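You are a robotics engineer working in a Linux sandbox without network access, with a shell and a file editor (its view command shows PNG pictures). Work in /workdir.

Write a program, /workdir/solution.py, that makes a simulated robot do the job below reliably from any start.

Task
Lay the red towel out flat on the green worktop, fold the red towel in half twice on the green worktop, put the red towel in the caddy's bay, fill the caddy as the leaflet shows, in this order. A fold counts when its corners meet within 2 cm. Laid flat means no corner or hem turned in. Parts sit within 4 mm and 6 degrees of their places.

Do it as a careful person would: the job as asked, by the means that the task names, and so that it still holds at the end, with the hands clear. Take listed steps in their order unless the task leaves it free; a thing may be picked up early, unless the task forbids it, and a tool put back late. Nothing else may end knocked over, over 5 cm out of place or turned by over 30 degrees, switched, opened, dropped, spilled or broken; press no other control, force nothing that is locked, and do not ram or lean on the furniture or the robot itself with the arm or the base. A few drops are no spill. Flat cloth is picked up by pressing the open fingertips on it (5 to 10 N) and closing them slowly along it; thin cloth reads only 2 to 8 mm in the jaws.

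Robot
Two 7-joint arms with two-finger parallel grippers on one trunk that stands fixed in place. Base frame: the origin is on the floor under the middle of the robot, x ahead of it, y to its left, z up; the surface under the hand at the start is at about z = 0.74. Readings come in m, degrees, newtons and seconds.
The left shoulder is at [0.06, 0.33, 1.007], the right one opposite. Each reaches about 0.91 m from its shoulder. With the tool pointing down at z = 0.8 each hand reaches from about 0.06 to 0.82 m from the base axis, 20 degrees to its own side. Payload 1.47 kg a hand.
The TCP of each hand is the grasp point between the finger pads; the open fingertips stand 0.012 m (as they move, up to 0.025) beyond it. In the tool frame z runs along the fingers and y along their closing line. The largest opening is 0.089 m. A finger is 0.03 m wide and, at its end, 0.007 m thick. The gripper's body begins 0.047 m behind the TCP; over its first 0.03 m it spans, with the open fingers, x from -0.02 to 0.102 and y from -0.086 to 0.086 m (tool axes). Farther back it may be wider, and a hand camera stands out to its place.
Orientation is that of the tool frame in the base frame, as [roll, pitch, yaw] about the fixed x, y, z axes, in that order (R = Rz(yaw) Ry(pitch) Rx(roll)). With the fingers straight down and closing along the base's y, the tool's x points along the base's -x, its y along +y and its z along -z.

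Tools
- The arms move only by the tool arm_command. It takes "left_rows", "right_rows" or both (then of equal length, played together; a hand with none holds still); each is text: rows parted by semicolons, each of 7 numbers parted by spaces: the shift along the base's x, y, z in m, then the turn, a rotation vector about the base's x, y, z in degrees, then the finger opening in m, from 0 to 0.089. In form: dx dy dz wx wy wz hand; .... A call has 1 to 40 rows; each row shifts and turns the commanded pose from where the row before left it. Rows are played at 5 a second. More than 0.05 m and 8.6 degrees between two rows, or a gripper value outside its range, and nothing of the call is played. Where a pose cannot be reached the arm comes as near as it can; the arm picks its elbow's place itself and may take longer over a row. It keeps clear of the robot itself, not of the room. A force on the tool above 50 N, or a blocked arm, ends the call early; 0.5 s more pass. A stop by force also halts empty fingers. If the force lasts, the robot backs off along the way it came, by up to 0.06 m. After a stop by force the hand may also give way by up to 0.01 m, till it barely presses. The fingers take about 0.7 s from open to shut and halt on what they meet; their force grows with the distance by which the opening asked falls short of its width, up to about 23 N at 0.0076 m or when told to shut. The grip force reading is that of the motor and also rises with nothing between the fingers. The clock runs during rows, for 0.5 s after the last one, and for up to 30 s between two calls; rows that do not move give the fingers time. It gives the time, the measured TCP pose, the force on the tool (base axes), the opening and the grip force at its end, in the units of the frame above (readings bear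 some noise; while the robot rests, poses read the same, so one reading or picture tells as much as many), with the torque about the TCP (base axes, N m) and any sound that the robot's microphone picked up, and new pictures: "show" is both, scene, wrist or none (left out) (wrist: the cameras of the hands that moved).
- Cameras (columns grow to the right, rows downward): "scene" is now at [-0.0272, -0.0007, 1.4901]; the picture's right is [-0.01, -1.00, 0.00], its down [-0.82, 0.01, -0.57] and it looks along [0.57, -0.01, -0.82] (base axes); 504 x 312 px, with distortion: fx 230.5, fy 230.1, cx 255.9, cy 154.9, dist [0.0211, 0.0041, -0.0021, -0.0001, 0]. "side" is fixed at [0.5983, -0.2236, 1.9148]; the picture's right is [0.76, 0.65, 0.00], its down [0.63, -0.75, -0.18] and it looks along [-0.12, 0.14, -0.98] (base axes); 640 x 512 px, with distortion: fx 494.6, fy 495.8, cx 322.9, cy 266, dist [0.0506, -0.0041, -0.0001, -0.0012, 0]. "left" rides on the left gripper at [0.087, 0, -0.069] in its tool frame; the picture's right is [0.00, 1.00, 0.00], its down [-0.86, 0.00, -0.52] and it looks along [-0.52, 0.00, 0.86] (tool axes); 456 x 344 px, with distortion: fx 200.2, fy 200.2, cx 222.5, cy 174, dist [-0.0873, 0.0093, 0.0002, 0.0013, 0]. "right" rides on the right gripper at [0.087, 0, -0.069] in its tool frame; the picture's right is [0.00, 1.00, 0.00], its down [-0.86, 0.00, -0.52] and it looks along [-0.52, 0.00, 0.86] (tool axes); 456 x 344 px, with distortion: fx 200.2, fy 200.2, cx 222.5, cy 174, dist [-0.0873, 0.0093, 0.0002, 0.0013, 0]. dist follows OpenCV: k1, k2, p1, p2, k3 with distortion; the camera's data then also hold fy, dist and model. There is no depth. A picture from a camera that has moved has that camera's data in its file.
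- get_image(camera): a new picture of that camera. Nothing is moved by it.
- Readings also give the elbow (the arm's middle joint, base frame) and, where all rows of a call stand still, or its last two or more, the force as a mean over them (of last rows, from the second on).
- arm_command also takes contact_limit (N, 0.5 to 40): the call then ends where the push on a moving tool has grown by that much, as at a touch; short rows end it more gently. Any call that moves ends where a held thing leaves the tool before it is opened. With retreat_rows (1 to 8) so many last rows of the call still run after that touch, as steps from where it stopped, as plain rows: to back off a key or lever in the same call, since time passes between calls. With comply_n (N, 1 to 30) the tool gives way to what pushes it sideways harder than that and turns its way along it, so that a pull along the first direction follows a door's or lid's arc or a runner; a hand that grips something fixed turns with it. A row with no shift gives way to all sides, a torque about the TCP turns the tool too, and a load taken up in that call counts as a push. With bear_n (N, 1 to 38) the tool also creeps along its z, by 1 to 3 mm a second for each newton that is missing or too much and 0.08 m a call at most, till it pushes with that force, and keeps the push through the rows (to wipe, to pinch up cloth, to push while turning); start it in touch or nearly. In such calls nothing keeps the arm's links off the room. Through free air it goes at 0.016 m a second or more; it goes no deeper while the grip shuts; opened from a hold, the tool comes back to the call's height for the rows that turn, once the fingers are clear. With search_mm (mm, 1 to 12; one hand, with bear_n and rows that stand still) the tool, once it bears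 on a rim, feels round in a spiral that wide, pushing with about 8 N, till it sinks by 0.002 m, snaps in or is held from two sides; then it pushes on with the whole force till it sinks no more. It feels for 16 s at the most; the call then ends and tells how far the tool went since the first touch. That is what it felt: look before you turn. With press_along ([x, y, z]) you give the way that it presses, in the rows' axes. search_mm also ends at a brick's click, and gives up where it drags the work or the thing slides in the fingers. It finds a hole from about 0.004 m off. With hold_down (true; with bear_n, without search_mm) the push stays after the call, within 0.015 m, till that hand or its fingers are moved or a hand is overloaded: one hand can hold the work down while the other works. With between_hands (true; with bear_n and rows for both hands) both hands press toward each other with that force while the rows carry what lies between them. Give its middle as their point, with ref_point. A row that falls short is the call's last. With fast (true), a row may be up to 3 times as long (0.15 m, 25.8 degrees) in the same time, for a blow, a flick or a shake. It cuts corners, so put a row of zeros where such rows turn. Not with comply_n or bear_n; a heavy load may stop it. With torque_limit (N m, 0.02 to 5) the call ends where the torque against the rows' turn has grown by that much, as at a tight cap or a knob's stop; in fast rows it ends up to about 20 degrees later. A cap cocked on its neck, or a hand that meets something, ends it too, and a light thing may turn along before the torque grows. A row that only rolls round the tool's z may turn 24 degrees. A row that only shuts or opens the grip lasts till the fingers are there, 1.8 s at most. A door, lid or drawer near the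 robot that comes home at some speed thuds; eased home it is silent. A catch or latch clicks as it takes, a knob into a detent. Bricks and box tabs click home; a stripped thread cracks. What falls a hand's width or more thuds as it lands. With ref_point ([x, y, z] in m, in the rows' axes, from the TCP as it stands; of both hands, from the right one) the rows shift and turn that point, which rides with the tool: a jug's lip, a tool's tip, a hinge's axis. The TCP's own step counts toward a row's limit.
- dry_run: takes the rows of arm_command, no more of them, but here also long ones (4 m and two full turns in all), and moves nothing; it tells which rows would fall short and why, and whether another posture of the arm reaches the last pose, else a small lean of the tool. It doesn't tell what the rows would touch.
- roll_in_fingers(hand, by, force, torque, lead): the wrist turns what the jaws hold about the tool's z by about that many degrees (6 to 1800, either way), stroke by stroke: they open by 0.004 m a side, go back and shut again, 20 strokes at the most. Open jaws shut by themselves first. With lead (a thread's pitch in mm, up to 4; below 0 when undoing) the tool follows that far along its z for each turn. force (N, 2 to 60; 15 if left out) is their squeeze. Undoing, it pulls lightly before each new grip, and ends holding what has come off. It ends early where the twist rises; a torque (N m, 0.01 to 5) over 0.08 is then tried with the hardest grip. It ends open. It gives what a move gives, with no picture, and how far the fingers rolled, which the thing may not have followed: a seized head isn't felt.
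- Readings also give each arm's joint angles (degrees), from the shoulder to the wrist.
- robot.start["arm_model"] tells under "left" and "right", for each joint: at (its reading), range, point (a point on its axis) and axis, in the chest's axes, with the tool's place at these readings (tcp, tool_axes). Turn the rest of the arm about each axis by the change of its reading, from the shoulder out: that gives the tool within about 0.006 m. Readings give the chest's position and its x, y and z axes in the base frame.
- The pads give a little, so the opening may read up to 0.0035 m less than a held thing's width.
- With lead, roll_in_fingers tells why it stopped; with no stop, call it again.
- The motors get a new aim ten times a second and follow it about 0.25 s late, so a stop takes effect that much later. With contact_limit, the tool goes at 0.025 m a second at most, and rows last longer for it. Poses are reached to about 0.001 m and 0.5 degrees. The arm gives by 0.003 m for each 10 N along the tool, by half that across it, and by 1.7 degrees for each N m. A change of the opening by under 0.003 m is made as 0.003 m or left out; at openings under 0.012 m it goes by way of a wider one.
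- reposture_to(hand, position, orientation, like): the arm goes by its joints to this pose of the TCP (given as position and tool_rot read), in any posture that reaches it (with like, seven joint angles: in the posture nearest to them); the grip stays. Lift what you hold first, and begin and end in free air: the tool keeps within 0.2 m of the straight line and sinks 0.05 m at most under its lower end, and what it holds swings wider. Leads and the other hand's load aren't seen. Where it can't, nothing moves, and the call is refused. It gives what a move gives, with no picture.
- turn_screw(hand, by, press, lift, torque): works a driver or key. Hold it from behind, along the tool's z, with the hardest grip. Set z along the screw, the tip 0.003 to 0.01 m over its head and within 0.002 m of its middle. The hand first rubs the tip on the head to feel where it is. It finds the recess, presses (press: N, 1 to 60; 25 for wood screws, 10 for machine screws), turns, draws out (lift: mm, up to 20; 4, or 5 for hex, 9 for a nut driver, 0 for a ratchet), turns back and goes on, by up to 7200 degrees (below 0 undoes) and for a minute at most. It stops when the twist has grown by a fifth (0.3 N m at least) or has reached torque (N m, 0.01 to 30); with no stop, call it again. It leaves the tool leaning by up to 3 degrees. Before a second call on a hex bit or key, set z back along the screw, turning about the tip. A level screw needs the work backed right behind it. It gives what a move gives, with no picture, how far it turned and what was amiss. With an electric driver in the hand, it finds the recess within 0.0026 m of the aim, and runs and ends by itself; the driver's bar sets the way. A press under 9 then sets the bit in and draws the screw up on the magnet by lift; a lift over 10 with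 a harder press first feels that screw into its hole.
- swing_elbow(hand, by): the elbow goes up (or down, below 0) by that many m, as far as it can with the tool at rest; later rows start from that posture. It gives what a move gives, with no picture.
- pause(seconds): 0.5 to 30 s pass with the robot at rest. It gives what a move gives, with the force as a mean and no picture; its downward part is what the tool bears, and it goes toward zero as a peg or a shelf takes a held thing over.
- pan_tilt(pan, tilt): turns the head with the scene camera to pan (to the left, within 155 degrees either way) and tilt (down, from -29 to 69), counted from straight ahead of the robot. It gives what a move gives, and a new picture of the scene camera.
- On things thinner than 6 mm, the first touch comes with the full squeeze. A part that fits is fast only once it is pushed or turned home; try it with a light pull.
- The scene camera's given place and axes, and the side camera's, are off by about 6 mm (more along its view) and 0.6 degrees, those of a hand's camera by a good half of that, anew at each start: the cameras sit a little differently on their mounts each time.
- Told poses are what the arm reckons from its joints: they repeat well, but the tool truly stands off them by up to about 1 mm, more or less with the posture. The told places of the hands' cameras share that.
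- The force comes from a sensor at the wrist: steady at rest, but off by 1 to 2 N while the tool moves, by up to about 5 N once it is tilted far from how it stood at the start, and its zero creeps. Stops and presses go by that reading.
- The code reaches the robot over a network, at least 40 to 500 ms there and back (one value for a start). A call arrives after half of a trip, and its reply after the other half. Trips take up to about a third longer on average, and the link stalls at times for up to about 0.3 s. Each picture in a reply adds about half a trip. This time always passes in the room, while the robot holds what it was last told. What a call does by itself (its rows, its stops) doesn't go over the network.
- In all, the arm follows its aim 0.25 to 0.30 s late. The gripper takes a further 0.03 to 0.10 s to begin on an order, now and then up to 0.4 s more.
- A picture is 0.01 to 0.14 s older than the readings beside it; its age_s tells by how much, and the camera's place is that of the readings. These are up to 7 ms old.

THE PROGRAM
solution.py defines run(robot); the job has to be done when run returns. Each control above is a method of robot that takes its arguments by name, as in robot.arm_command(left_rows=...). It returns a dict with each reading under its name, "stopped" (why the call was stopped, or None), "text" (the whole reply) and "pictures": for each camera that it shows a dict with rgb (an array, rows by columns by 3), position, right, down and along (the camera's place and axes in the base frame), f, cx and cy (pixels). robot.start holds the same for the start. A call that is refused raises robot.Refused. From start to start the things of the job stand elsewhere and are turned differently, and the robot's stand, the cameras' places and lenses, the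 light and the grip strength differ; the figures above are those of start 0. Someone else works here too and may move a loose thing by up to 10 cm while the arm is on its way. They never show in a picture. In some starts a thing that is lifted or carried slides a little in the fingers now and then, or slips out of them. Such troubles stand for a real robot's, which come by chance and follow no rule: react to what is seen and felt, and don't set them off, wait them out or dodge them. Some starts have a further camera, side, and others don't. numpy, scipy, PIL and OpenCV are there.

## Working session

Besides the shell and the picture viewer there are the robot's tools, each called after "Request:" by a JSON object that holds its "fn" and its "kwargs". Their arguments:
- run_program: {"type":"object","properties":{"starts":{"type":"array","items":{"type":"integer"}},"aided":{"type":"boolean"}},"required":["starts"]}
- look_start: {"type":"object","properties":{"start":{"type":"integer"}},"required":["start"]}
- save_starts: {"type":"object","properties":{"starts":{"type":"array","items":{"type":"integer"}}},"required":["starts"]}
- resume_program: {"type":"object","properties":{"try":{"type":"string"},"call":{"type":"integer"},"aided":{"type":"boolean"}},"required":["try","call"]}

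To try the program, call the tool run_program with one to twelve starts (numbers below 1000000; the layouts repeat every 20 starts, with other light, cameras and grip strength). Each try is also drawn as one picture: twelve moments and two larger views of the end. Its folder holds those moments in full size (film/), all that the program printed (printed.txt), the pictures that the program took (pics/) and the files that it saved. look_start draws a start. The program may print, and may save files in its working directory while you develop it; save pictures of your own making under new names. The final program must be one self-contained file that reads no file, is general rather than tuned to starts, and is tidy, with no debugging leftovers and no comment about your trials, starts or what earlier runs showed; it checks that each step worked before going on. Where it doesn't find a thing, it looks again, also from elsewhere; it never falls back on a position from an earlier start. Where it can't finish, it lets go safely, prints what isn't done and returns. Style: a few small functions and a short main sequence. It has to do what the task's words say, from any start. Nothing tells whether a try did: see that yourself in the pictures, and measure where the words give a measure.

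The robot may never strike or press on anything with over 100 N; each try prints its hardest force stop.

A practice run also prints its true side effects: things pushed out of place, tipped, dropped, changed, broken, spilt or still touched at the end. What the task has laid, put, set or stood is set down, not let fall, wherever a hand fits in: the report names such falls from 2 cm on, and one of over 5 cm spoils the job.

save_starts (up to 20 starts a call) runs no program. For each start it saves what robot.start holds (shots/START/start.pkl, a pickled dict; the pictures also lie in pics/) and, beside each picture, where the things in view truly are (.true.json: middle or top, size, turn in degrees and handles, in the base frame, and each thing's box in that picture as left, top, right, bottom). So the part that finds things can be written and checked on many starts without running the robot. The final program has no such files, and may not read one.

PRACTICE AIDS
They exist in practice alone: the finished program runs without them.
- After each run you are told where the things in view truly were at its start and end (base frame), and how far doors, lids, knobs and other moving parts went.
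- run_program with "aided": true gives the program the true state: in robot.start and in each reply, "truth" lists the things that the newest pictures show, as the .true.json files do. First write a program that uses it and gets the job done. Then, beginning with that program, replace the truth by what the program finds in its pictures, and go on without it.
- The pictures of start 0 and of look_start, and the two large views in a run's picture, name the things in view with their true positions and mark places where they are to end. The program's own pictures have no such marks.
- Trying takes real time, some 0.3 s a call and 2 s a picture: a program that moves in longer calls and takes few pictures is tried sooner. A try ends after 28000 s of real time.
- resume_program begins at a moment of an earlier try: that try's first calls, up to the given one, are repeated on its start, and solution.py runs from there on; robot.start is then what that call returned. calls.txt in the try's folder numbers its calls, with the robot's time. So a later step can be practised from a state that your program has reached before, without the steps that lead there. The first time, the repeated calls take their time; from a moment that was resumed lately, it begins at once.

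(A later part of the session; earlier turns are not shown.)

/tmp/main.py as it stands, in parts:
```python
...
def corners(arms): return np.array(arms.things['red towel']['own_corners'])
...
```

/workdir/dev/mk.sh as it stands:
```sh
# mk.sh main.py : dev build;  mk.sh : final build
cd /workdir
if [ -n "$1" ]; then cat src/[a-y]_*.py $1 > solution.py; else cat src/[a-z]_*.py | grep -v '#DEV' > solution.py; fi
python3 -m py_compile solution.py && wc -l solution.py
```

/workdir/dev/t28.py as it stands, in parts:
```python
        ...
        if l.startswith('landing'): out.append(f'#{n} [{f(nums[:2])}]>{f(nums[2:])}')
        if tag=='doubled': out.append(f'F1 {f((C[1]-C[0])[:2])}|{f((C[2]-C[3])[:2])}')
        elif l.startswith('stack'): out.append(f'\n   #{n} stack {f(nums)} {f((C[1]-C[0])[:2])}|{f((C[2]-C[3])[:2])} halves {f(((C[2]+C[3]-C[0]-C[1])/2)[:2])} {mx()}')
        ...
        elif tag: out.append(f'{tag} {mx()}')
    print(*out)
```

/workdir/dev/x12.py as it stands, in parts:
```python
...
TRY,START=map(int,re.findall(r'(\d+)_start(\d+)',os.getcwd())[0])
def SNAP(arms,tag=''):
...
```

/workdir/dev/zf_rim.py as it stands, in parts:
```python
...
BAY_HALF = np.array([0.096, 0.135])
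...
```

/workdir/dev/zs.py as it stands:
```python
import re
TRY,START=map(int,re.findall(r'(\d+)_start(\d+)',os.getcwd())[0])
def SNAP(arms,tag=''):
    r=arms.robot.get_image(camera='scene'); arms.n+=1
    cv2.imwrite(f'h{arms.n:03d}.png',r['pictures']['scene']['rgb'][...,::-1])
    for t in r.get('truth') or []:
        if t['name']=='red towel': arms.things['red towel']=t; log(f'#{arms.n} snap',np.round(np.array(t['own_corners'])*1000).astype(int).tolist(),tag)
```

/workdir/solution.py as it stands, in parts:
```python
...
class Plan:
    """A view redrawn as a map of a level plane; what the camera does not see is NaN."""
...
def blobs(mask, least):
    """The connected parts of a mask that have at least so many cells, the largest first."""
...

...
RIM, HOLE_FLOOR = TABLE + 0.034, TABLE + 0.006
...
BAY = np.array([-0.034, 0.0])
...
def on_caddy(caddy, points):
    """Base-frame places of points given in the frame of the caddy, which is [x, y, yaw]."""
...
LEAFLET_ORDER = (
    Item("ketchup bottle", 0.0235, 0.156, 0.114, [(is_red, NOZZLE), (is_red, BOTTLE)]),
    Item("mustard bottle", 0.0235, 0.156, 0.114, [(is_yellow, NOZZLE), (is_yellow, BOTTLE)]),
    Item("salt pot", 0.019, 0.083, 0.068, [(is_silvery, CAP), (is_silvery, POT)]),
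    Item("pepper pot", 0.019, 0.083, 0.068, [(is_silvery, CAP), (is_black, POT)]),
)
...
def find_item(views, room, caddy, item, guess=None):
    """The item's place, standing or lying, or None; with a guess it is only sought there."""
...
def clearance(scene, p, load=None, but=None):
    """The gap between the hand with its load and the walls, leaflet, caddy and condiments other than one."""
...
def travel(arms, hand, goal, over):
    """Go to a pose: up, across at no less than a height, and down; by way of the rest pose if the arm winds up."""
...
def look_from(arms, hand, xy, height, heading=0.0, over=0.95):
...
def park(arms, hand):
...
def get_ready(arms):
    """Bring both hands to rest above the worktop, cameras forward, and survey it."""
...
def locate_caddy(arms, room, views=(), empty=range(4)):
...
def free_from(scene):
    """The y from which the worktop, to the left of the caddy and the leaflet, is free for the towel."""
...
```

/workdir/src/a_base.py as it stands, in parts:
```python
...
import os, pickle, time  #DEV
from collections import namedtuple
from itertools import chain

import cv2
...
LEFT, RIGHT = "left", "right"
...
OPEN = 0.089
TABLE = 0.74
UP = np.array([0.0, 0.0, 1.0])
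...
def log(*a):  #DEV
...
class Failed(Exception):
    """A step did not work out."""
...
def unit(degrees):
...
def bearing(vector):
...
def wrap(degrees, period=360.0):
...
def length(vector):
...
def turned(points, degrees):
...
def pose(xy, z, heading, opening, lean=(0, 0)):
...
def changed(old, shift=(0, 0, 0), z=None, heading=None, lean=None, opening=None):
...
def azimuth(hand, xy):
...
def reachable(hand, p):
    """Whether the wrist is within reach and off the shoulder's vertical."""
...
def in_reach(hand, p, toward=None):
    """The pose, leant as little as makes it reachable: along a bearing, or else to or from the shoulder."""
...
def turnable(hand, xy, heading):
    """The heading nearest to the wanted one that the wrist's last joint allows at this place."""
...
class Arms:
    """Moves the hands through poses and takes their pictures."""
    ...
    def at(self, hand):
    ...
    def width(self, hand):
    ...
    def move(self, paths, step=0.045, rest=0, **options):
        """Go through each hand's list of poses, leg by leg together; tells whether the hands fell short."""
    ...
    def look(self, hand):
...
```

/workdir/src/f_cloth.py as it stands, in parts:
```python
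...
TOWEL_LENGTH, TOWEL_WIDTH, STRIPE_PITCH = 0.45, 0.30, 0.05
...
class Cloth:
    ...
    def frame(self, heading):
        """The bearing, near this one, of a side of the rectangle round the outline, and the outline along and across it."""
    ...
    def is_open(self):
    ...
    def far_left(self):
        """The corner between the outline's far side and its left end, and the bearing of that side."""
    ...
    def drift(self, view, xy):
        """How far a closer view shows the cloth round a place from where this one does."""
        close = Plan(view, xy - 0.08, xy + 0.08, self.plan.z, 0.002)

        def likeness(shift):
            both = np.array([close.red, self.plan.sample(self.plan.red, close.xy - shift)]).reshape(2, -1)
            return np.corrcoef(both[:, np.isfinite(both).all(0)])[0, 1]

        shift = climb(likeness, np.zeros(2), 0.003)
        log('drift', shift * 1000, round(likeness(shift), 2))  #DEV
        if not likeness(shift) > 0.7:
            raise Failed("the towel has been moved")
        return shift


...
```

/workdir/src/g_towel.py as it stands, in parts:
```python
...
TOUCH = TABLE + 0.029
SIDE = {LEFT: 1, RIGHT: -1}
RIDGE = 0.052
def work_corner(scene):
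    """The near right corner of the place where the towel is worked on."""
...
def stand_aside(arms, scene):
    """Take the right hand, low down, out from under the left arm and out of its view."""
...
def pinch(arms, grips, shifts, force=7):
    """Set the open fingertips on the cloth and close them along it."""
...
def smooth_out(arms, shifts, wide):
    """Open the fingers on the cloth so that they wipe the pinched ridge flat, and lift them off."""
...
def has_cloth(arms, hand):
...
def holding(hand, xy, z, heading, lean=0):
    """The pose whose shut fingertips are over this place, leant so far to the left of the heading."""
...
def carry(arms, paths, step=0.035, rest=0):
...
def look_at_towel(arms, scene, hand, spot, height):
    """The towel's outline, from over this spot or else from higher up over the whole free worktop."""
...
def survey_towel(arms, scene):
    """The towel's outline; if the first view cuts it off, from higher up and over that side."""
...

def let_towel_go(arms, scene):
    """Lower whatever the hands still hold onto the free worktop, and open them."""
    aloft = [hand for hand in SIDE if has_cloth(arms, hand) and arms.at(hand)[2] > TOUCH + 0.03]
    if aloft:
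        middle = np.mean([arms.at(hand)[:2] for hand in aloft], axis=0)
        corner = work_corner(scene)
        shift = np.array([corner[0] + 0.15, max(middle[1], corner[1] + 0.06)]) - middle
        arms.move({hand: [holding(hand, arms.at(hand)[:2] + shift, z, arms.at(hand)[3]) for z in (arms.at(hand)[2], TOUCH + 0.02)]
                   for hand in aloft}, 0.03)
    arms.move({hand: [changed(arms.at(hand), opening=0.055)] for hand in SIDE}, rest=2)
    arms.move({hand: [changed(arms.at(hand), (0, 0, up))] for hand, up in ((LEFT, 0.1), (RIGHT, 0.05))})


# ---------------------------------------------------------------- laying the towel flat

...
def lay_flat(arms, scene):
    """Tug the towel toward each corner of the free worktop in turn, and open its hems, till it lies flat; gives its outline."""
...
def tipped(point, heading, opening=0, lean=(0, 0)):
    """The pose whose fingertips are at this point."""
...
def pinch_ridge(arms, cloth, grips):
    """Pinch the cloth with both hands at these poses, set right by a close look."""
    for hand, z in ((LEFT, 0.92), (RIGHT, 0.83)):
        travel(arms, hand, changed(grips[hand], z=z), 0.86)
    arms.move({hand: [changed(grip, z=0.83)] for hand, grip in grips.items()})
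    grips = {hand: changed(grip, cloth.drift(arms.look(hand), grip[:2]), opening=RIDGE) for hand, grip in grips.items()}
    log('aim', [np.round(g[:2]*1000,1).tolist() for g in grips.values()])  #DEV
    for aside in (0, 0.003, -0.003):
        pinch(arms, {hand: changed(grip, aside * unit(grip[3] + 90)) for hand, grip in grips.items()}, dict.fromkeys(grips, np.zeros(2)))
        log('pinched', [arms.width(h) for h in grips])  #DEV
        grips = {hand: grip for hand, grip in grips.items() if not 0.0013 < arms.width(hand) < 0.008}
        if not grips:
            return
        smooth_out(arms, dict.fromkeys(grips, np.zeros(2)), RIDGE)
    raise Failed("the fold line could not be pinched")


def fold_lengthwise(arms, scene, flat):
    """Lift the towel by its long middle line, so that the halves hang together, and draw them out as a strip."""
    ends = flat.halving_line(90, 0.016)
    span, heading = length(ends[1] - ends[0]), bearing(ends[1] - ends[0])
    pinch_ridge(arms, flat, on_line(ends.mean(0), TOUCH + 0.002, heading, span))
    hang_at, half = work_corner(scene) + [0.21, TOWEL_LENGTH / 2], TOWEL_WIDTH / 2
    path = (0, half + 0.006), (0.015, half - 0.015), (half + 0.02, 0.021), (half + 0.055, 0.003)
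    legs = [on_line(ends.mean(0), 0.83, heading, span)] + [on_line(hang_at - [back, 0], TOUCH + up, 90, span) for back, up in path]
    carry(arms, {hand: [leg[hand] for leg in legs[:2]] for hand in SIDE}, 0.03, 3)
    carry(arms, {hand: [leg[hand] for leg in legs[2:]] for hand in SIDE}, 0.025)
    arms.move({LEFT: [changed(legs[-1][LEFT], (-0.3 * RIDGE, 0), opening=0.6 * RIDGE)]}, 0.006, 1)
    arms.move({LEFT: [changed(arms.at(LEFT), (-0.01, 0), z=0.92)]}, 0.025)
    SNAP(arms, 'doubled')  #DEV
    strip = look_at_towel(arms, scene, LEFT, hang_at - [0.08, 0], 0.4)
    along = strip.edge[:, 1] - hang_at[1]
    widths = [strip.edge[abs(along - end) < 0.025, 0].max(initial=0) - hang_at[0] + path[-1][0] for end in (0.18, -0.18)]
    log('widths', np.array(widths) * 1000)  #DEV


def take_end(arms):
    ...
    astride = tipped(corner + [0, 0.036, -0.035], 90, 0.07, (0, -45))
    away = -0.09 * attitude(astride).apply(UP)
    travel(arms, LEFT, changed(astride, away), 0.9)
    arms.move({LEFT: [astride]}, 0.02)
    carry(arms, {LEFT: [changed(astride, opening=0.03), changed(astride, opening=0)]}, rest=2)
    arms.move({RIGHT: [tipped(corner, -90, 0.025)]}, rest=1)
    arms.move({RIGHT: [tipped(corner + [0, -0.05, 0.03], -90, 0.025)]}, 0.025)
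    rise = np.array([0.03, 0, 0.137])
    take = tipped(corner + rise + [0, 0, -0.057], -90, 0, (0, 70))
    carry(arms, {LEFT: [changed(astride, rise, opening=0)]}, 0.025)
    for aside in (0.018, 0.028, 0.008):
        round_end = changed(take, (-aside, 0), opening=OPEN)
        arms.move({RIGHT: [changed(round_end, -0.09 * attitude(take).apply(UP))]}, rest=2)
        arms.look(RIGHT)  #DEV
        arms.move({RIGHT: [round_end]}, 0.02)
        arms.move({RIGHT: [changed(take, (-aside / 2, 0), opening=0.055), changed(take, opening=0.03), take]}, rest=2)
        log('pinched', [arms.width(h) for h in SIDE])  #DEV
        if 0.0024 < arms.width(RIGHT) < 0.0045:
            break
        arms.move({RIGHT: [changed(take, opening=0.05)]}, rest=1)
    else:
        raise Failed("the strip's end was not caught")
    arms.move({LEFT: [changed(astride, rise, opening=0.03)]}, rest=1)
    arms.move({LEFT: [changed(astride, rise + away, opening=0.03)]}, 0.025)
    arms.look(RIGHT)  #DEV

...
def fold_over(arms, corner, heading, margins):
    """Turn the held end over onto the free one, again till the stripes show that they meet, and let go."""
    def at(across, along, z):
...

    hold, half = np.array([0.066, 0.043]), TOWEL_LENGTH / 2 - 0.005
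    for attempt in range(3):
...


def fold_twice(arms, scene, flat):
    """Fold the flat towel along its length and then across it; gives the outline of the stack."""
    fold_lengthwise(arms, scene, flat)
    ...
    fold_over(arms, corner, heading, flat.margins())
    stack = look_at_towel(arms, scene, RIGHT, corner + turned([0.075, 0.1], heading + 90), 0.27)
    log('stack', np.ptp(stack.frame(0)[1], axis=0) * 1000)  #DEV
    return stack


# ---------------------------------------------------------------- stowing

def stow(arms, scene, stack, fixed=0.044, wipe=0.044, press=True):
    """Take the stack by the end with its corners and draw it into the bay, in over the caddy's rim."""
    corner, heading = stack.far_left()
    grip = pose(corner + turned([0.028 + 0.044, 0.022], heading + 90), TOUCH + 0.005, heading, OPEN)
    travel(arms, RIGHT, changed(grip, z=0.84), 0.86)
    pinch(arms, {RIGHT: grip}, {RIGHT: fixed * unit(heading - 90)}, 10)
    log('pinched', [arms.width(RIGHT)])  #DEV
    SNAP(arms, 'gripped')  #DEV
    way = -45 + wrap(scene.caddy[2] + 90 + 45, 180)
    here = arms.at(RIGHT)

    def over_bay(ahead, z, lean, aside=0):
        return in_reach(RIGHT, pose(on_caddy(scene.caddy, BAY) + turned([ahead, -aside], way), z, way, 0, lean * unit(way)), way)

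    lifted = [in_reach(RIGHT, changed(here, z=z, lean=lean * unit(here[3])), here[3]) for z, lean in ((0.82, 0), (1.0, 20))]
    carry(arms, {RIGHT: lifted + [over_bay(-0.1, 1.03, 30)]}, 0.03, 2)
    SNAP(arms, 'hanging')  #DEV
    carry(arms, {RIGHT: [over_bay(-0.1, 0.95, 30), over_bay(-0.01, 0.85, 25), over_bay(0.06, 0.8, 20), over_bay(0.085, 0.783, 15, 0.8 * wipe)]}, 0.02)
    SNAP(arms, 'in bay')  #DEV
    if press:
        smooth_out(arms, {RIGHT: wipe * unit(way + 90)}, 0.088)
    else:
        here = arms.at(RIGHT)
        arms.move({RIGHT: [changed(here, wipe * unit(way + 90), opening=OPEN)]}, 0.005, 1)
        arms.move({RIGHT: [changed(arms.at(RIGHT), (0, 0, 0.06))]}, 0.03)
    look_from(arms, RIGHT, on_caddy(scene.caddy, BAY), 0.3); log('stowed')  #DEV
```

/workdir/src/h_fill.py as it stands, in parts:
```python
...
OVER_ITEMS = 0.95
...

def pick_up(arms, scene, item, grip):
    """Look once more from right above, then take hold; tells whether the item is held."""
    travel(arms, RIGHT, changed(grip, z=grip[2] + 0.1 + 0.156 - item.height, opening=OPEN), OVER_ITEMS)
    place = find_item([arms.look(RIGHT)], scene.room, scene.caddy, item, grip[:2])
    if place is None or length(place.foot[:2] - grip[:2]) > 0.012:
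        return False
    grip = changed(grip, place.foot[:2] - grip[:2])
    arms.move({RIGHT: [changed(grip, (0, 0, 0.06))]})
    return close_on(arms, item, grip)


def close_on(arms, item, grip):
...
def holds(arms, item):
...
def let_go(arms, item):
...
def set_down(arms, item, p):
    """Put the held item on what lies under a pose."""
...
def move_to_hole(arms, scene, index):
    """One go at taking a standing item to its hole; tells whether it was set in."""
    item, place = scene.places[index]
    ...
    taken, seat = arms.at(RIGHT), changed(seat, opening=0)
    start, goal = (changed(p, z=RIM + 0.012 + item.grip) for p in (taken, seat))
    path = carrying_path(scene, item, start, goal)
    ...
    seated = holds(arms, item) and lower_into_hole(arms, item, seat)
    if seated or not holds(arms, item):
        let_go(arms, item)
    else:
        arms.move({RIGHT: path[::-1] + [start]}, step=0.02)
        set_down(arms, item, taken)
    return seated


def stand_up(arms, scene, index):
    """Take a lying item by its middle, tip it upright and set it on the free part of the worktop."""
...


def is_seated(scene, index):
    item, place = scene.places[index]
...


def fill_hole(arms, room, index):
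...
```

```bash
cd /workdir; python3 - <<'P'
def sub(f,a,b):
    t=open(f).read(); assert t.count(a)==1,(f,a,t.count(a)); open(f,'w').write(t.replace(a,b))
g='src/g_towel.py'
t=open(g).read()
t=t[:t.index('# ---------------------------------------------------------------- stowing')]
t+='''# ---------------------------------------------------------------- stowing

def look_at_stack(arms, scene, spot):
    """The outline of the twice folded towel, which is only this small if its layers cover each other."""
    stack = look_at_towel(arms, scene, RIGHT, spot, 0.27)
    size = np.ptp(stack.frame(0)[1], axis=0)
    log('stack', size * 1000)  #DEV
    if (abs(size - [TOWEL_WIDTH / 2, TOWEL_LENGTH / 2]) > [0.018, 0.012]).any():
        raise Failed("the towel's corners do not meet")
    return stack


def raise_end(arms, corner, heading):
    """Raise the pinched end of the stack; if a layer stays behind, lower it again. Tells whether it is up."""
    low = arms.at(RIGHT)
    carry(arms, {RIGHT: [in_reach(RIGHT, changed(low, (0, 0, 0.1)), heading)]}, 0.02, 2)
    plan = Plan(arms.look(RIGHT), corner - 0.2, corner + 0.2, step=0.002)
    under = (abs(turned(plan.xy - corner, -heading - 90) - [0.055, 0.0]) < [0.045, 0.02]).all(-1)
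    log('left behind', np.mean(plan.red[under] > 0.45).round(2))  #DEV
    SNAP(arms, 'raised')  #DEV
    if np.mean(plan.red[under] > 0.45) < 0.12:
        return True
    arms.move({RIGHT: [changed(low, (0, 0, 0.003))]}, 0.015)
    return False


def take_stack(arms, scene, spot):
    """Pinch all four layers at the end with the corners, whose finger stays where it is, and raise that end."""
    for inset in (0.018, 0.011, 0.022, 0.015):
        stack = look_at_stack(arms, scene, spot)
        spot, (corner, heading) = stack.middle, stack.far_left()
        grip = pose(corner + turned([inset + OPEN / 2, 0.02], heading + 90), TOUCH + 0.005, heading, OPEN)
        travel(arms, RIGHT, changed(grip, z=0.83), 0.86)
        if not length(stack.drift(arms.look(RIGHT), grip[:2])) < 0.008:
            continue
        to_corner = OPEN / 2 * unit(heading - 90)
        pinch(arms, {RIGHT: grip}, {RIGHT: to_corner}, 10)
        log('pinched', [arms.width(RIGHT)])  #DEV
        if 0.004 < arms.width(RIGHT) < 0.0118 and raise_end(arms, corner, heading):
            return
        smooth_out(arms, {RIGHT: -to_corner}, 0.088)
    raise Failed("the folded towel could not be picked up")


def lay_in_bay(arms, scene):
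    """Draw the held stack in over the caddy's rim, set its end down and open the fingers away from the corners."""
    def over_bay(ahead, z, lean, aside=0.0):
        return in_reach(RIGHT, pose(on_caddy(scene.caddy, BAY) + turned([ahead, -aside], way), z, way, 0, lean * unit(way)), way)

    way, here = -45 + wrap(scene.caddy[2] + 135, 180), arms.at(RIGHT)
    carry(arms, {RIGHT: [in_reach(RIGHT, changed(here, z=1.0, lean=20 * unit(here[3])), here[3]), over_bay(-0.1, 1.03, 30)]}, 0.03, 2)
    SNAP(arms, 'hanging')  #DEV
    carry(arms, {RIGHT: [over_bay(-0.1, 0.95, 30), over_bay(-0.01, 0.85, 25), over_bay(0.06, 0.8, 20), over_bay(0.085, 0.783, 15, 0.03)]}, 0.02)
    SNAP(arms, 'in bay')  #DEV
    arms.move({RIGHT: [changed(arms.at(RIGHT), OPEN / 2 * unit(way + 90), opening=OPEN)]}, 0.005, 1)
    arms.move({RIGHT: [changed(arms.at(RIGHT), (0, 0, 0.06))]}, 0.03)


def towel_in_bay(arms, scene):
    """The points of the red patch that lies most in the bay, if there is one, and which of them are in the bay."""
    middle = on_caddy(scene.caddy, BAY)
    plan = Plan(look_from(arms, RIGHT, middle + [0.02, 0], 0.34), middle - 0.25, middle + 0.25, RIM - 0.015, 0.002)
    in_bay = (abs(turned(plan.xy - middle, -scene.caddy[2])) < BAY_HALF + 0.006).all(-1)
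    patches = blobs(ndimage.binary_closing(ndimage.binary_opening(plan.red > 0.7), iterations=4), 500)
    patch = max((p for p in patches if (p & in_bay).sum() > 300), key=lambda p: (p & in_bay).sum(), default=in_bay & False)
    log('bay', patch.sum(), (patch & ~in_bay).sum())  #DEV
    return plan.xy[patch], in_bay[patch]


def stow(arms, scene, spot):
    """Put the folded towel that lies round a spot in the caddy's bay."""
    scene = scene._replace(caddy=locate_caddy(arms, scene.room))
    take_stack(arms, scene, spot)
    lay_in_bay(arms, scene)
    _, inside = towel_in_bay(arms, scene)
    log('stowed')  #DEV
    if inside.sum() < 4000 or (~inside).sum() > 100:
        raise Failed("the towel did not come to lie in the bay")


# ---------------------------------------------------------------- starting over

def shake_out(arms, scene, hand, spot, z, heading):
    """Lift the towel by its top layer at a spot, which undoes its folds, and draw it out on the free worktop."""
    grip = in_reach(hand, pose(spot, z, turnable(hand, spot, heading), 0.045), heading)
    travel(arms, hand, changed(grip, (0, 0, 0.05)), 0.9)
    pinch(arms, {hand: grip}, {hand: np.zeros(2)})
    log('shake', hand, arms.width(hand))  #DEV
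    if has_cloth(arms, hand):
        way = ((0.12, 0.2), 1.2), ((0.12, 0.22), 1.05), ((0.17, 0.42 if hand == LEFT else 0.3), TOUCH + 0.02)
        arms.move({hand: [holding(hand, spot, 0.9, grip[3])] + [holding(hand, work_corner(scene) + xy, up, grip[3]) for xy, up in way]}, 0.03)
    arms.move({hand: [changed(arms.at(hand), opening=0.055)]}, rest=2)
    park(arms, hand)


def unfold(arms, scene):
    """Take the towel out of the bay, and out of its folds."""
    points, inside = towel_in_bay(arms, scene)
    if inside.any():
        shake_out(arms, scene, RIGHT, points[inside][length(points[inside] - points[inside].mean(0)).argmin()], TOUCH + 0.03, 0)
    stand_aside(arms, scene)
    cloth = survey_towel(arms, scene)
    if not cloth.is_open():
        tip = cloth.edge[(cloth.edge @ unit(55)).argmax()]
        outward = bearing(tip - cloth.middle)
        shake_out(arms, scene, LEFT, tip - 0.04 * unit(outward), TOUCH + 0.007, outward)


def put_towel_away(arms, scene):
    """Lay the towel flat, fold it twice and stow it, from the beginning again if a step does not work out."""
    for attempt in range(4):
        try:
            if attempt:
                scene = scene._replace(caddy=locate_caddy(arms, scene.room))
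                unfold(arms, scene)
            flat = lay_flat(arms, scene)
            return stow(arms, scene, fold_twice(arms, scene, flat))
        except Failed as failure:
            print(f"Attempt {attempt + 1} with the towel ended: {failure}.")
            log('FAILED', failure); SNAP(arms, 'failed')  #DEV
            let_everything_go(arms, scene)
    raise Failed("the towel did not work out")
'''
open(g,'w').write(t)
sub(g,'''    """Fold the flat towel along its length and then across it; gives the outline of the stack."""''','''    """Fold the flat towel along its length and then across it; gives the place of the stack."""''')
sub(g,'''    stack = look_at_towel(arms, scene, RIGHT, corner + turned([0.075, 0.1], heading + 90), 0.27)
    log('stack', np.ptp(stack.frame(0)[1], axis=0) * 1000)  #DEV
    return stack
''','''    return corner + turned([0.075, 0.1], heading + 90)
''')
t=open(g).read(); a=t.index('def let_towel_go'); b=t.index('# ---------------------------------------------------------------- laying the towel flat')
t=t[:a]+'''def let_everything_go(arms, scene):
    """Lower whatever the hands still hold onto the free worktop, open them and take them away."""
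    aloft = [hand for hand in SIDE if has_cloth(arms, hand) and arms.at(hand)[2] > TOUCH + 0.03]
    if aloft:
        middle = np.mean([arms.at(hand)[:2] for hand in aloft], axis=0)
        corner = work_corner(scene)
        shift = np.array([corner[0] + 0.15, max(middle[1], corner[1] + 0.06)]) - middle
        over = {hand: changed(arms.at(hand), shift, z=max(arms.at(hand)[2], 0.95)) for hand in aloft}
        arms.move({hand: [changed(arms.at(hand), z=p[2]), holding(hand, p, p[2], p[3])] for hand, p in over.items()}, 0.03)
        arms.move({hand: [holding(hand, p, TOUCH + 0.005, p[3])] for hand, p in over.items()}, 0.02, contact_limit=4)
    arms.move({hand: [changed(arms.at(hand), opening=0.07)] for hand in SIDE}, rest=2)
    for hand in sorted(SIDE, key=lambda hand: -arms.at(hand)[2]):
        park(arms, hand)


'''+t[b:]
open(g,'w').write(t)
sub(g,'''    strip = look_at_towel(arms, scene, LEFT, hang_at - [0.08, 0], 0.4)
    along = strip.edge[:, 1] - hang_at[1]
    widths = [strip.edge[abs(along - end) < 0.025, 0].max(initial=0) - hang_at[0] + path[-1][0] for end in (0.18, -0.18)]
    log('widths', np.array(widths) * 1000)  #DEV
''','')
sub(g,'0.0024 < arms.width(RIGHT) < 0.0045','0.00225 < arms.width(RIGHT) < 0.0045')
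sub(g,'take = tipped(corner + rise + [0, 0, -0.057], -90, 0, (0, 70))','take = tipped(corner + rise + [0, DEEPER, -0.057], -90, 0, (0, 70))')
sub(g,'np.array([0.066, 0.043])','np.array([0.066, 0.043 + DEEPER])')
sub(g,'''        arms.look(RIGHT)  #DEV
        arms.move({RIGHT: [round_end]}, 0.02)''','''        arms.move({RIGHT: [round_end]}, 0.02)''')
sub(g,'''    grips = {hand: changed(grip, cloth.drift(arms.look(hand), grip[:2]), opening=RIDGE) for hand, grip in grips.items()}
''','''    grips = {hand: changed(grip, cloth.drift(arms.look(hand), grip[:2]), opening=RIDGE) for hand, grip in grips.items()}
    if np.isnan(list(grips.values())).any():
        raise Failed("the towel has been moved")
''')
sub('src/f_cloth.py','''        if not likeness(shift) > 0.7:
            raise Failed("the towel has been moved")
        return shift
''','''        return shift if likeness(shift) > 0.7 else np.full(2, np.nan)
''')
sub('src/f_cloth.py','from where this one does."""','from where this one does; NaN if it is not there."""')

h='src/h_fill.py'
t=open(h).read(); a=t.index('def stand_up'); b=t.index('def is_seated')
t=t[:a]+'''def lying_grips(item, place):
    """Poses for the fingers round a lying item, each with its distance from the foot, its lean toward it and its turn."""
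    way = place.axis[:2]
    for lean, turn in ((28, 0), (18, 0), (0, 0), (0, 180), (15, 180), (-15, 0), (-15, 180)):
        for up in item.height * np.array([0.5, 0.4, 0.6, 0.25]):
            xy = place.foot[:2] + way * (up + lean / 3000)
            grip = pose(xy, place.foot[2] + 0.008, turnable(RIGHT, xy, bearing(way) + turn), 2 * item.radius + 0.014, -way * lean)
            if reachable(RIGHT, grip) and (lean < 18 or up > 0.3 * item.height):
                yield grip, up, lean, turn


def stand_up(arms, scene, index):
    """Set a lying item upright on the free worktop; from a tight place it is first only laid there."""
    item, place = scene.places[index]
    grips = [(min(clearance(scene, grip, but=item), 0.006), grip, *more) for grip, *more in lying_grips(item, place)]
    room, grip, up, lean, turn = max(grips, key=lambda g: g[0], default=[-1] * 5)
    log('stand_up', room, grip, up, lean, turn)  #DEV
    if room < -0.012:
        raise Failed(f"the {item.name} lies where the hand does not fit")
    travel(arms, RIGHT, changed(grip, (0, 0, 0.1)), 1.0)
    arms.move({RIGHT: [changed(grip, (0, 0, 0.04))]}, 0.02)
    if not close_on(arms, item, grip):
        return let_go(arms, item)
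    spot = np.array([max(scene.room.front + 0.16, 0.44), free_from(scene) + 0.1])
    facing = azimuth(RIGHT, spot)
    heading = facing + np.copysign(turn * 0.6, grip[3] - facing)
    laid = pose(spot, TABLE + item.radius + 0.008, heading, 0, turned(grip[4:6], heading - grip[3]))
    path = [changed(p, z=0.96, opening=0) for p in (grip, laid)] + [changed(laid, z=0.88)]
    if lean >= 18:
        laid = pose(spot, TABLE + up + 0.008, facing, 0, unit(facing) * (90 - lean))
        path.append(changed(laid, z=0.88))
    arms.move({RIGHT: [in_reach(RIGHT, p) for p in path]}, step=0.03)
    set_down(arms, item, laid) if holds(arms, item) else let_go(arms, item)


'''+t[b:]
open(h,'w').write(t)
sub(h,'''def pick_up(arms, scene, item, grip):
    """Look once more from right above, then take hold; tells whether the item is held."""
    travel(arms, RIGHT, changed(grip, z=grip[2] + 0.1 + 0.156 - item.height, opening=OPEN), OVER_ITEMS)
    place = find_item([arms.look(RIGHT)], scene.room, scene.caddy, item, grip[:2])
    if place is None or length(place.foot[:2] - grip[:2]) > 0.012:
        return False
    grip = changed(grip, place.foot[:2] - grip[:2])
    arms.move({RIGHT: [changed(grip, (0, 0, 0.06))]})
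    return close_on(arms, item, grip)
''','''def aim_at_item(arms, scene, item, grip):
    """The gripping pose, corrected by a close look from above, or None if the item does not stand there."""
    travel(arms, RIGHT, changed(grip, z=grip[2] + 0.256 - item.height, opening=OPEN), OVER_ITEMS)
    place = find_item([arms.look(RIGHT)], scene.room, scene.caddy, item, grip[:2])
    if place is None or length(place.foot[:2] - grip[:2]) > 0.012:
        return None
    return changed(grip, place.foot[:2] - grip[:2])


def pick_up(arms, scene, item, grip):
    grip = aim_at_item(arms, scene, item, grip)
    return grip is not None and not arms.move({RIGHT: [changed(grip, (0, 0, 0.06))]}) and close_on(arms, item, grip)
''')
sub(h,'RIM + 0.012 + item.grip','RIM + 0.014 + item.grip')
sub(h,'''    if seated or not holds(arms, item):
        let_go(arms, item)
    else:
        arms.move({RIGHT: path[::-1] + [start]}, step=0.02)
        set_down(arms, item, taken)
    return seated
''','''    if holds(arms, item) and not seated:
        arms.move({RIGHT: path[::-1] + [start]}, step=0.02)
        set_down(arms, item, taken)
    else:
        let_go(arms, item)
    return seated and aim_at_item(arms, scene, item, seat) is not None
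''')
sub(h,'''"""One go at taking a standing item to its hole; tells whether it was set in."""''','''"""One go at taking a standing item to its hole; tells whether it was felt to go in and is seen there."""''')
open('src/z_main.py','w').write('''

# ---------------------------------------------------------------- the job

def run(robot):
    arms, scene = Arms(robot), None
    to_do = ["lay the towel flat, fold it twice and put it in the bay"] + [f"put the {item.name} in its hole" for item in LEAFLET_ORDER]
    try:
        scene = get_ready(arms)
        put_towel_away(arms, scene)
        to_do.pop(0)
        for index in range(len(LEAFLET_ORDER)):
            fill_hole(arms, scene.room, index)
            to_do.pop(0)
        park(arms, RIGHT)
        print("The job is done.")
    except Failed as failure:
        print(f"Stopped, since {failure}. Not done: {'; '.join(to_do) or 'take the hand away'}.")
        if scene:
            with suppress(Failed):
                let_everything_go(arms, scene)
''')
sub('src/a_base.py','from collections import namedtuple\n','from collections import namedtuple\nfrom contextlib import suppress\n')
P
cat > dev/m5.py <<'P'
ORDER=[42,45,51,44,56,48,57,55,69,60,67,73]
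DEEPER=0.012*(ORDER.index(START)%2) if START in ORDER else 0
log('variant',DEEPER)
P
cat dev/zs.py dev/m5.py src/z_main.py > dev/x12.py; sh dev/mk.sh dev/x12.py; python3 -m pyflakes solution.py 2>/dev/null | head
```

```text
1433 solution.py
```

```bash
cd /workdir; cat >> dev/m5.py <<'P'
_stow=stow; _n=[0]
def stow(arms,scene,spot):
    _n[0]+=1
    if _n[0]==1 and START==45: look_at_stack(arms,scene,spot); raise Failed('forced')
    _stow(arms,scene,spot)
    if _n[0]==1 and START==56: raise Failed('forced')
P
cat dev/zs.py dev/m5.py src/z_main.py > dev/x12.py; sh dev/mk.sh dev/x12.py
python3 - <<'P'
t=open('/workdir/dev/t28.py').read()
t=t.replace("        if tag=='doubled'","""        if l.startswith('left behind'): out.append('LB'+l.split()[2])
        if l.startswith('shake'): out.append(f'\\n   #{n} '+l.strip())
        if l.startswith('bay'): out.append(l.strip())
        if l.startswith('fill'): out.append(l.split()[1][0].upper())
        if l.startswith('stand_up'): out.append(f'#{n} UP')
        if 'left the tool' in l: out.append('SLIP'+l.split()[0])
        if tag=='doubled'""")
t=t.replace("    print(*out)","    print(*out,'| END',mx(),open(d+'/printed.txt').read().strip().split('\\n')[-1][:100])")
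open('/workdir/dev/t28.py','w').write(t)
P
```

```text
1439 solution.py
```

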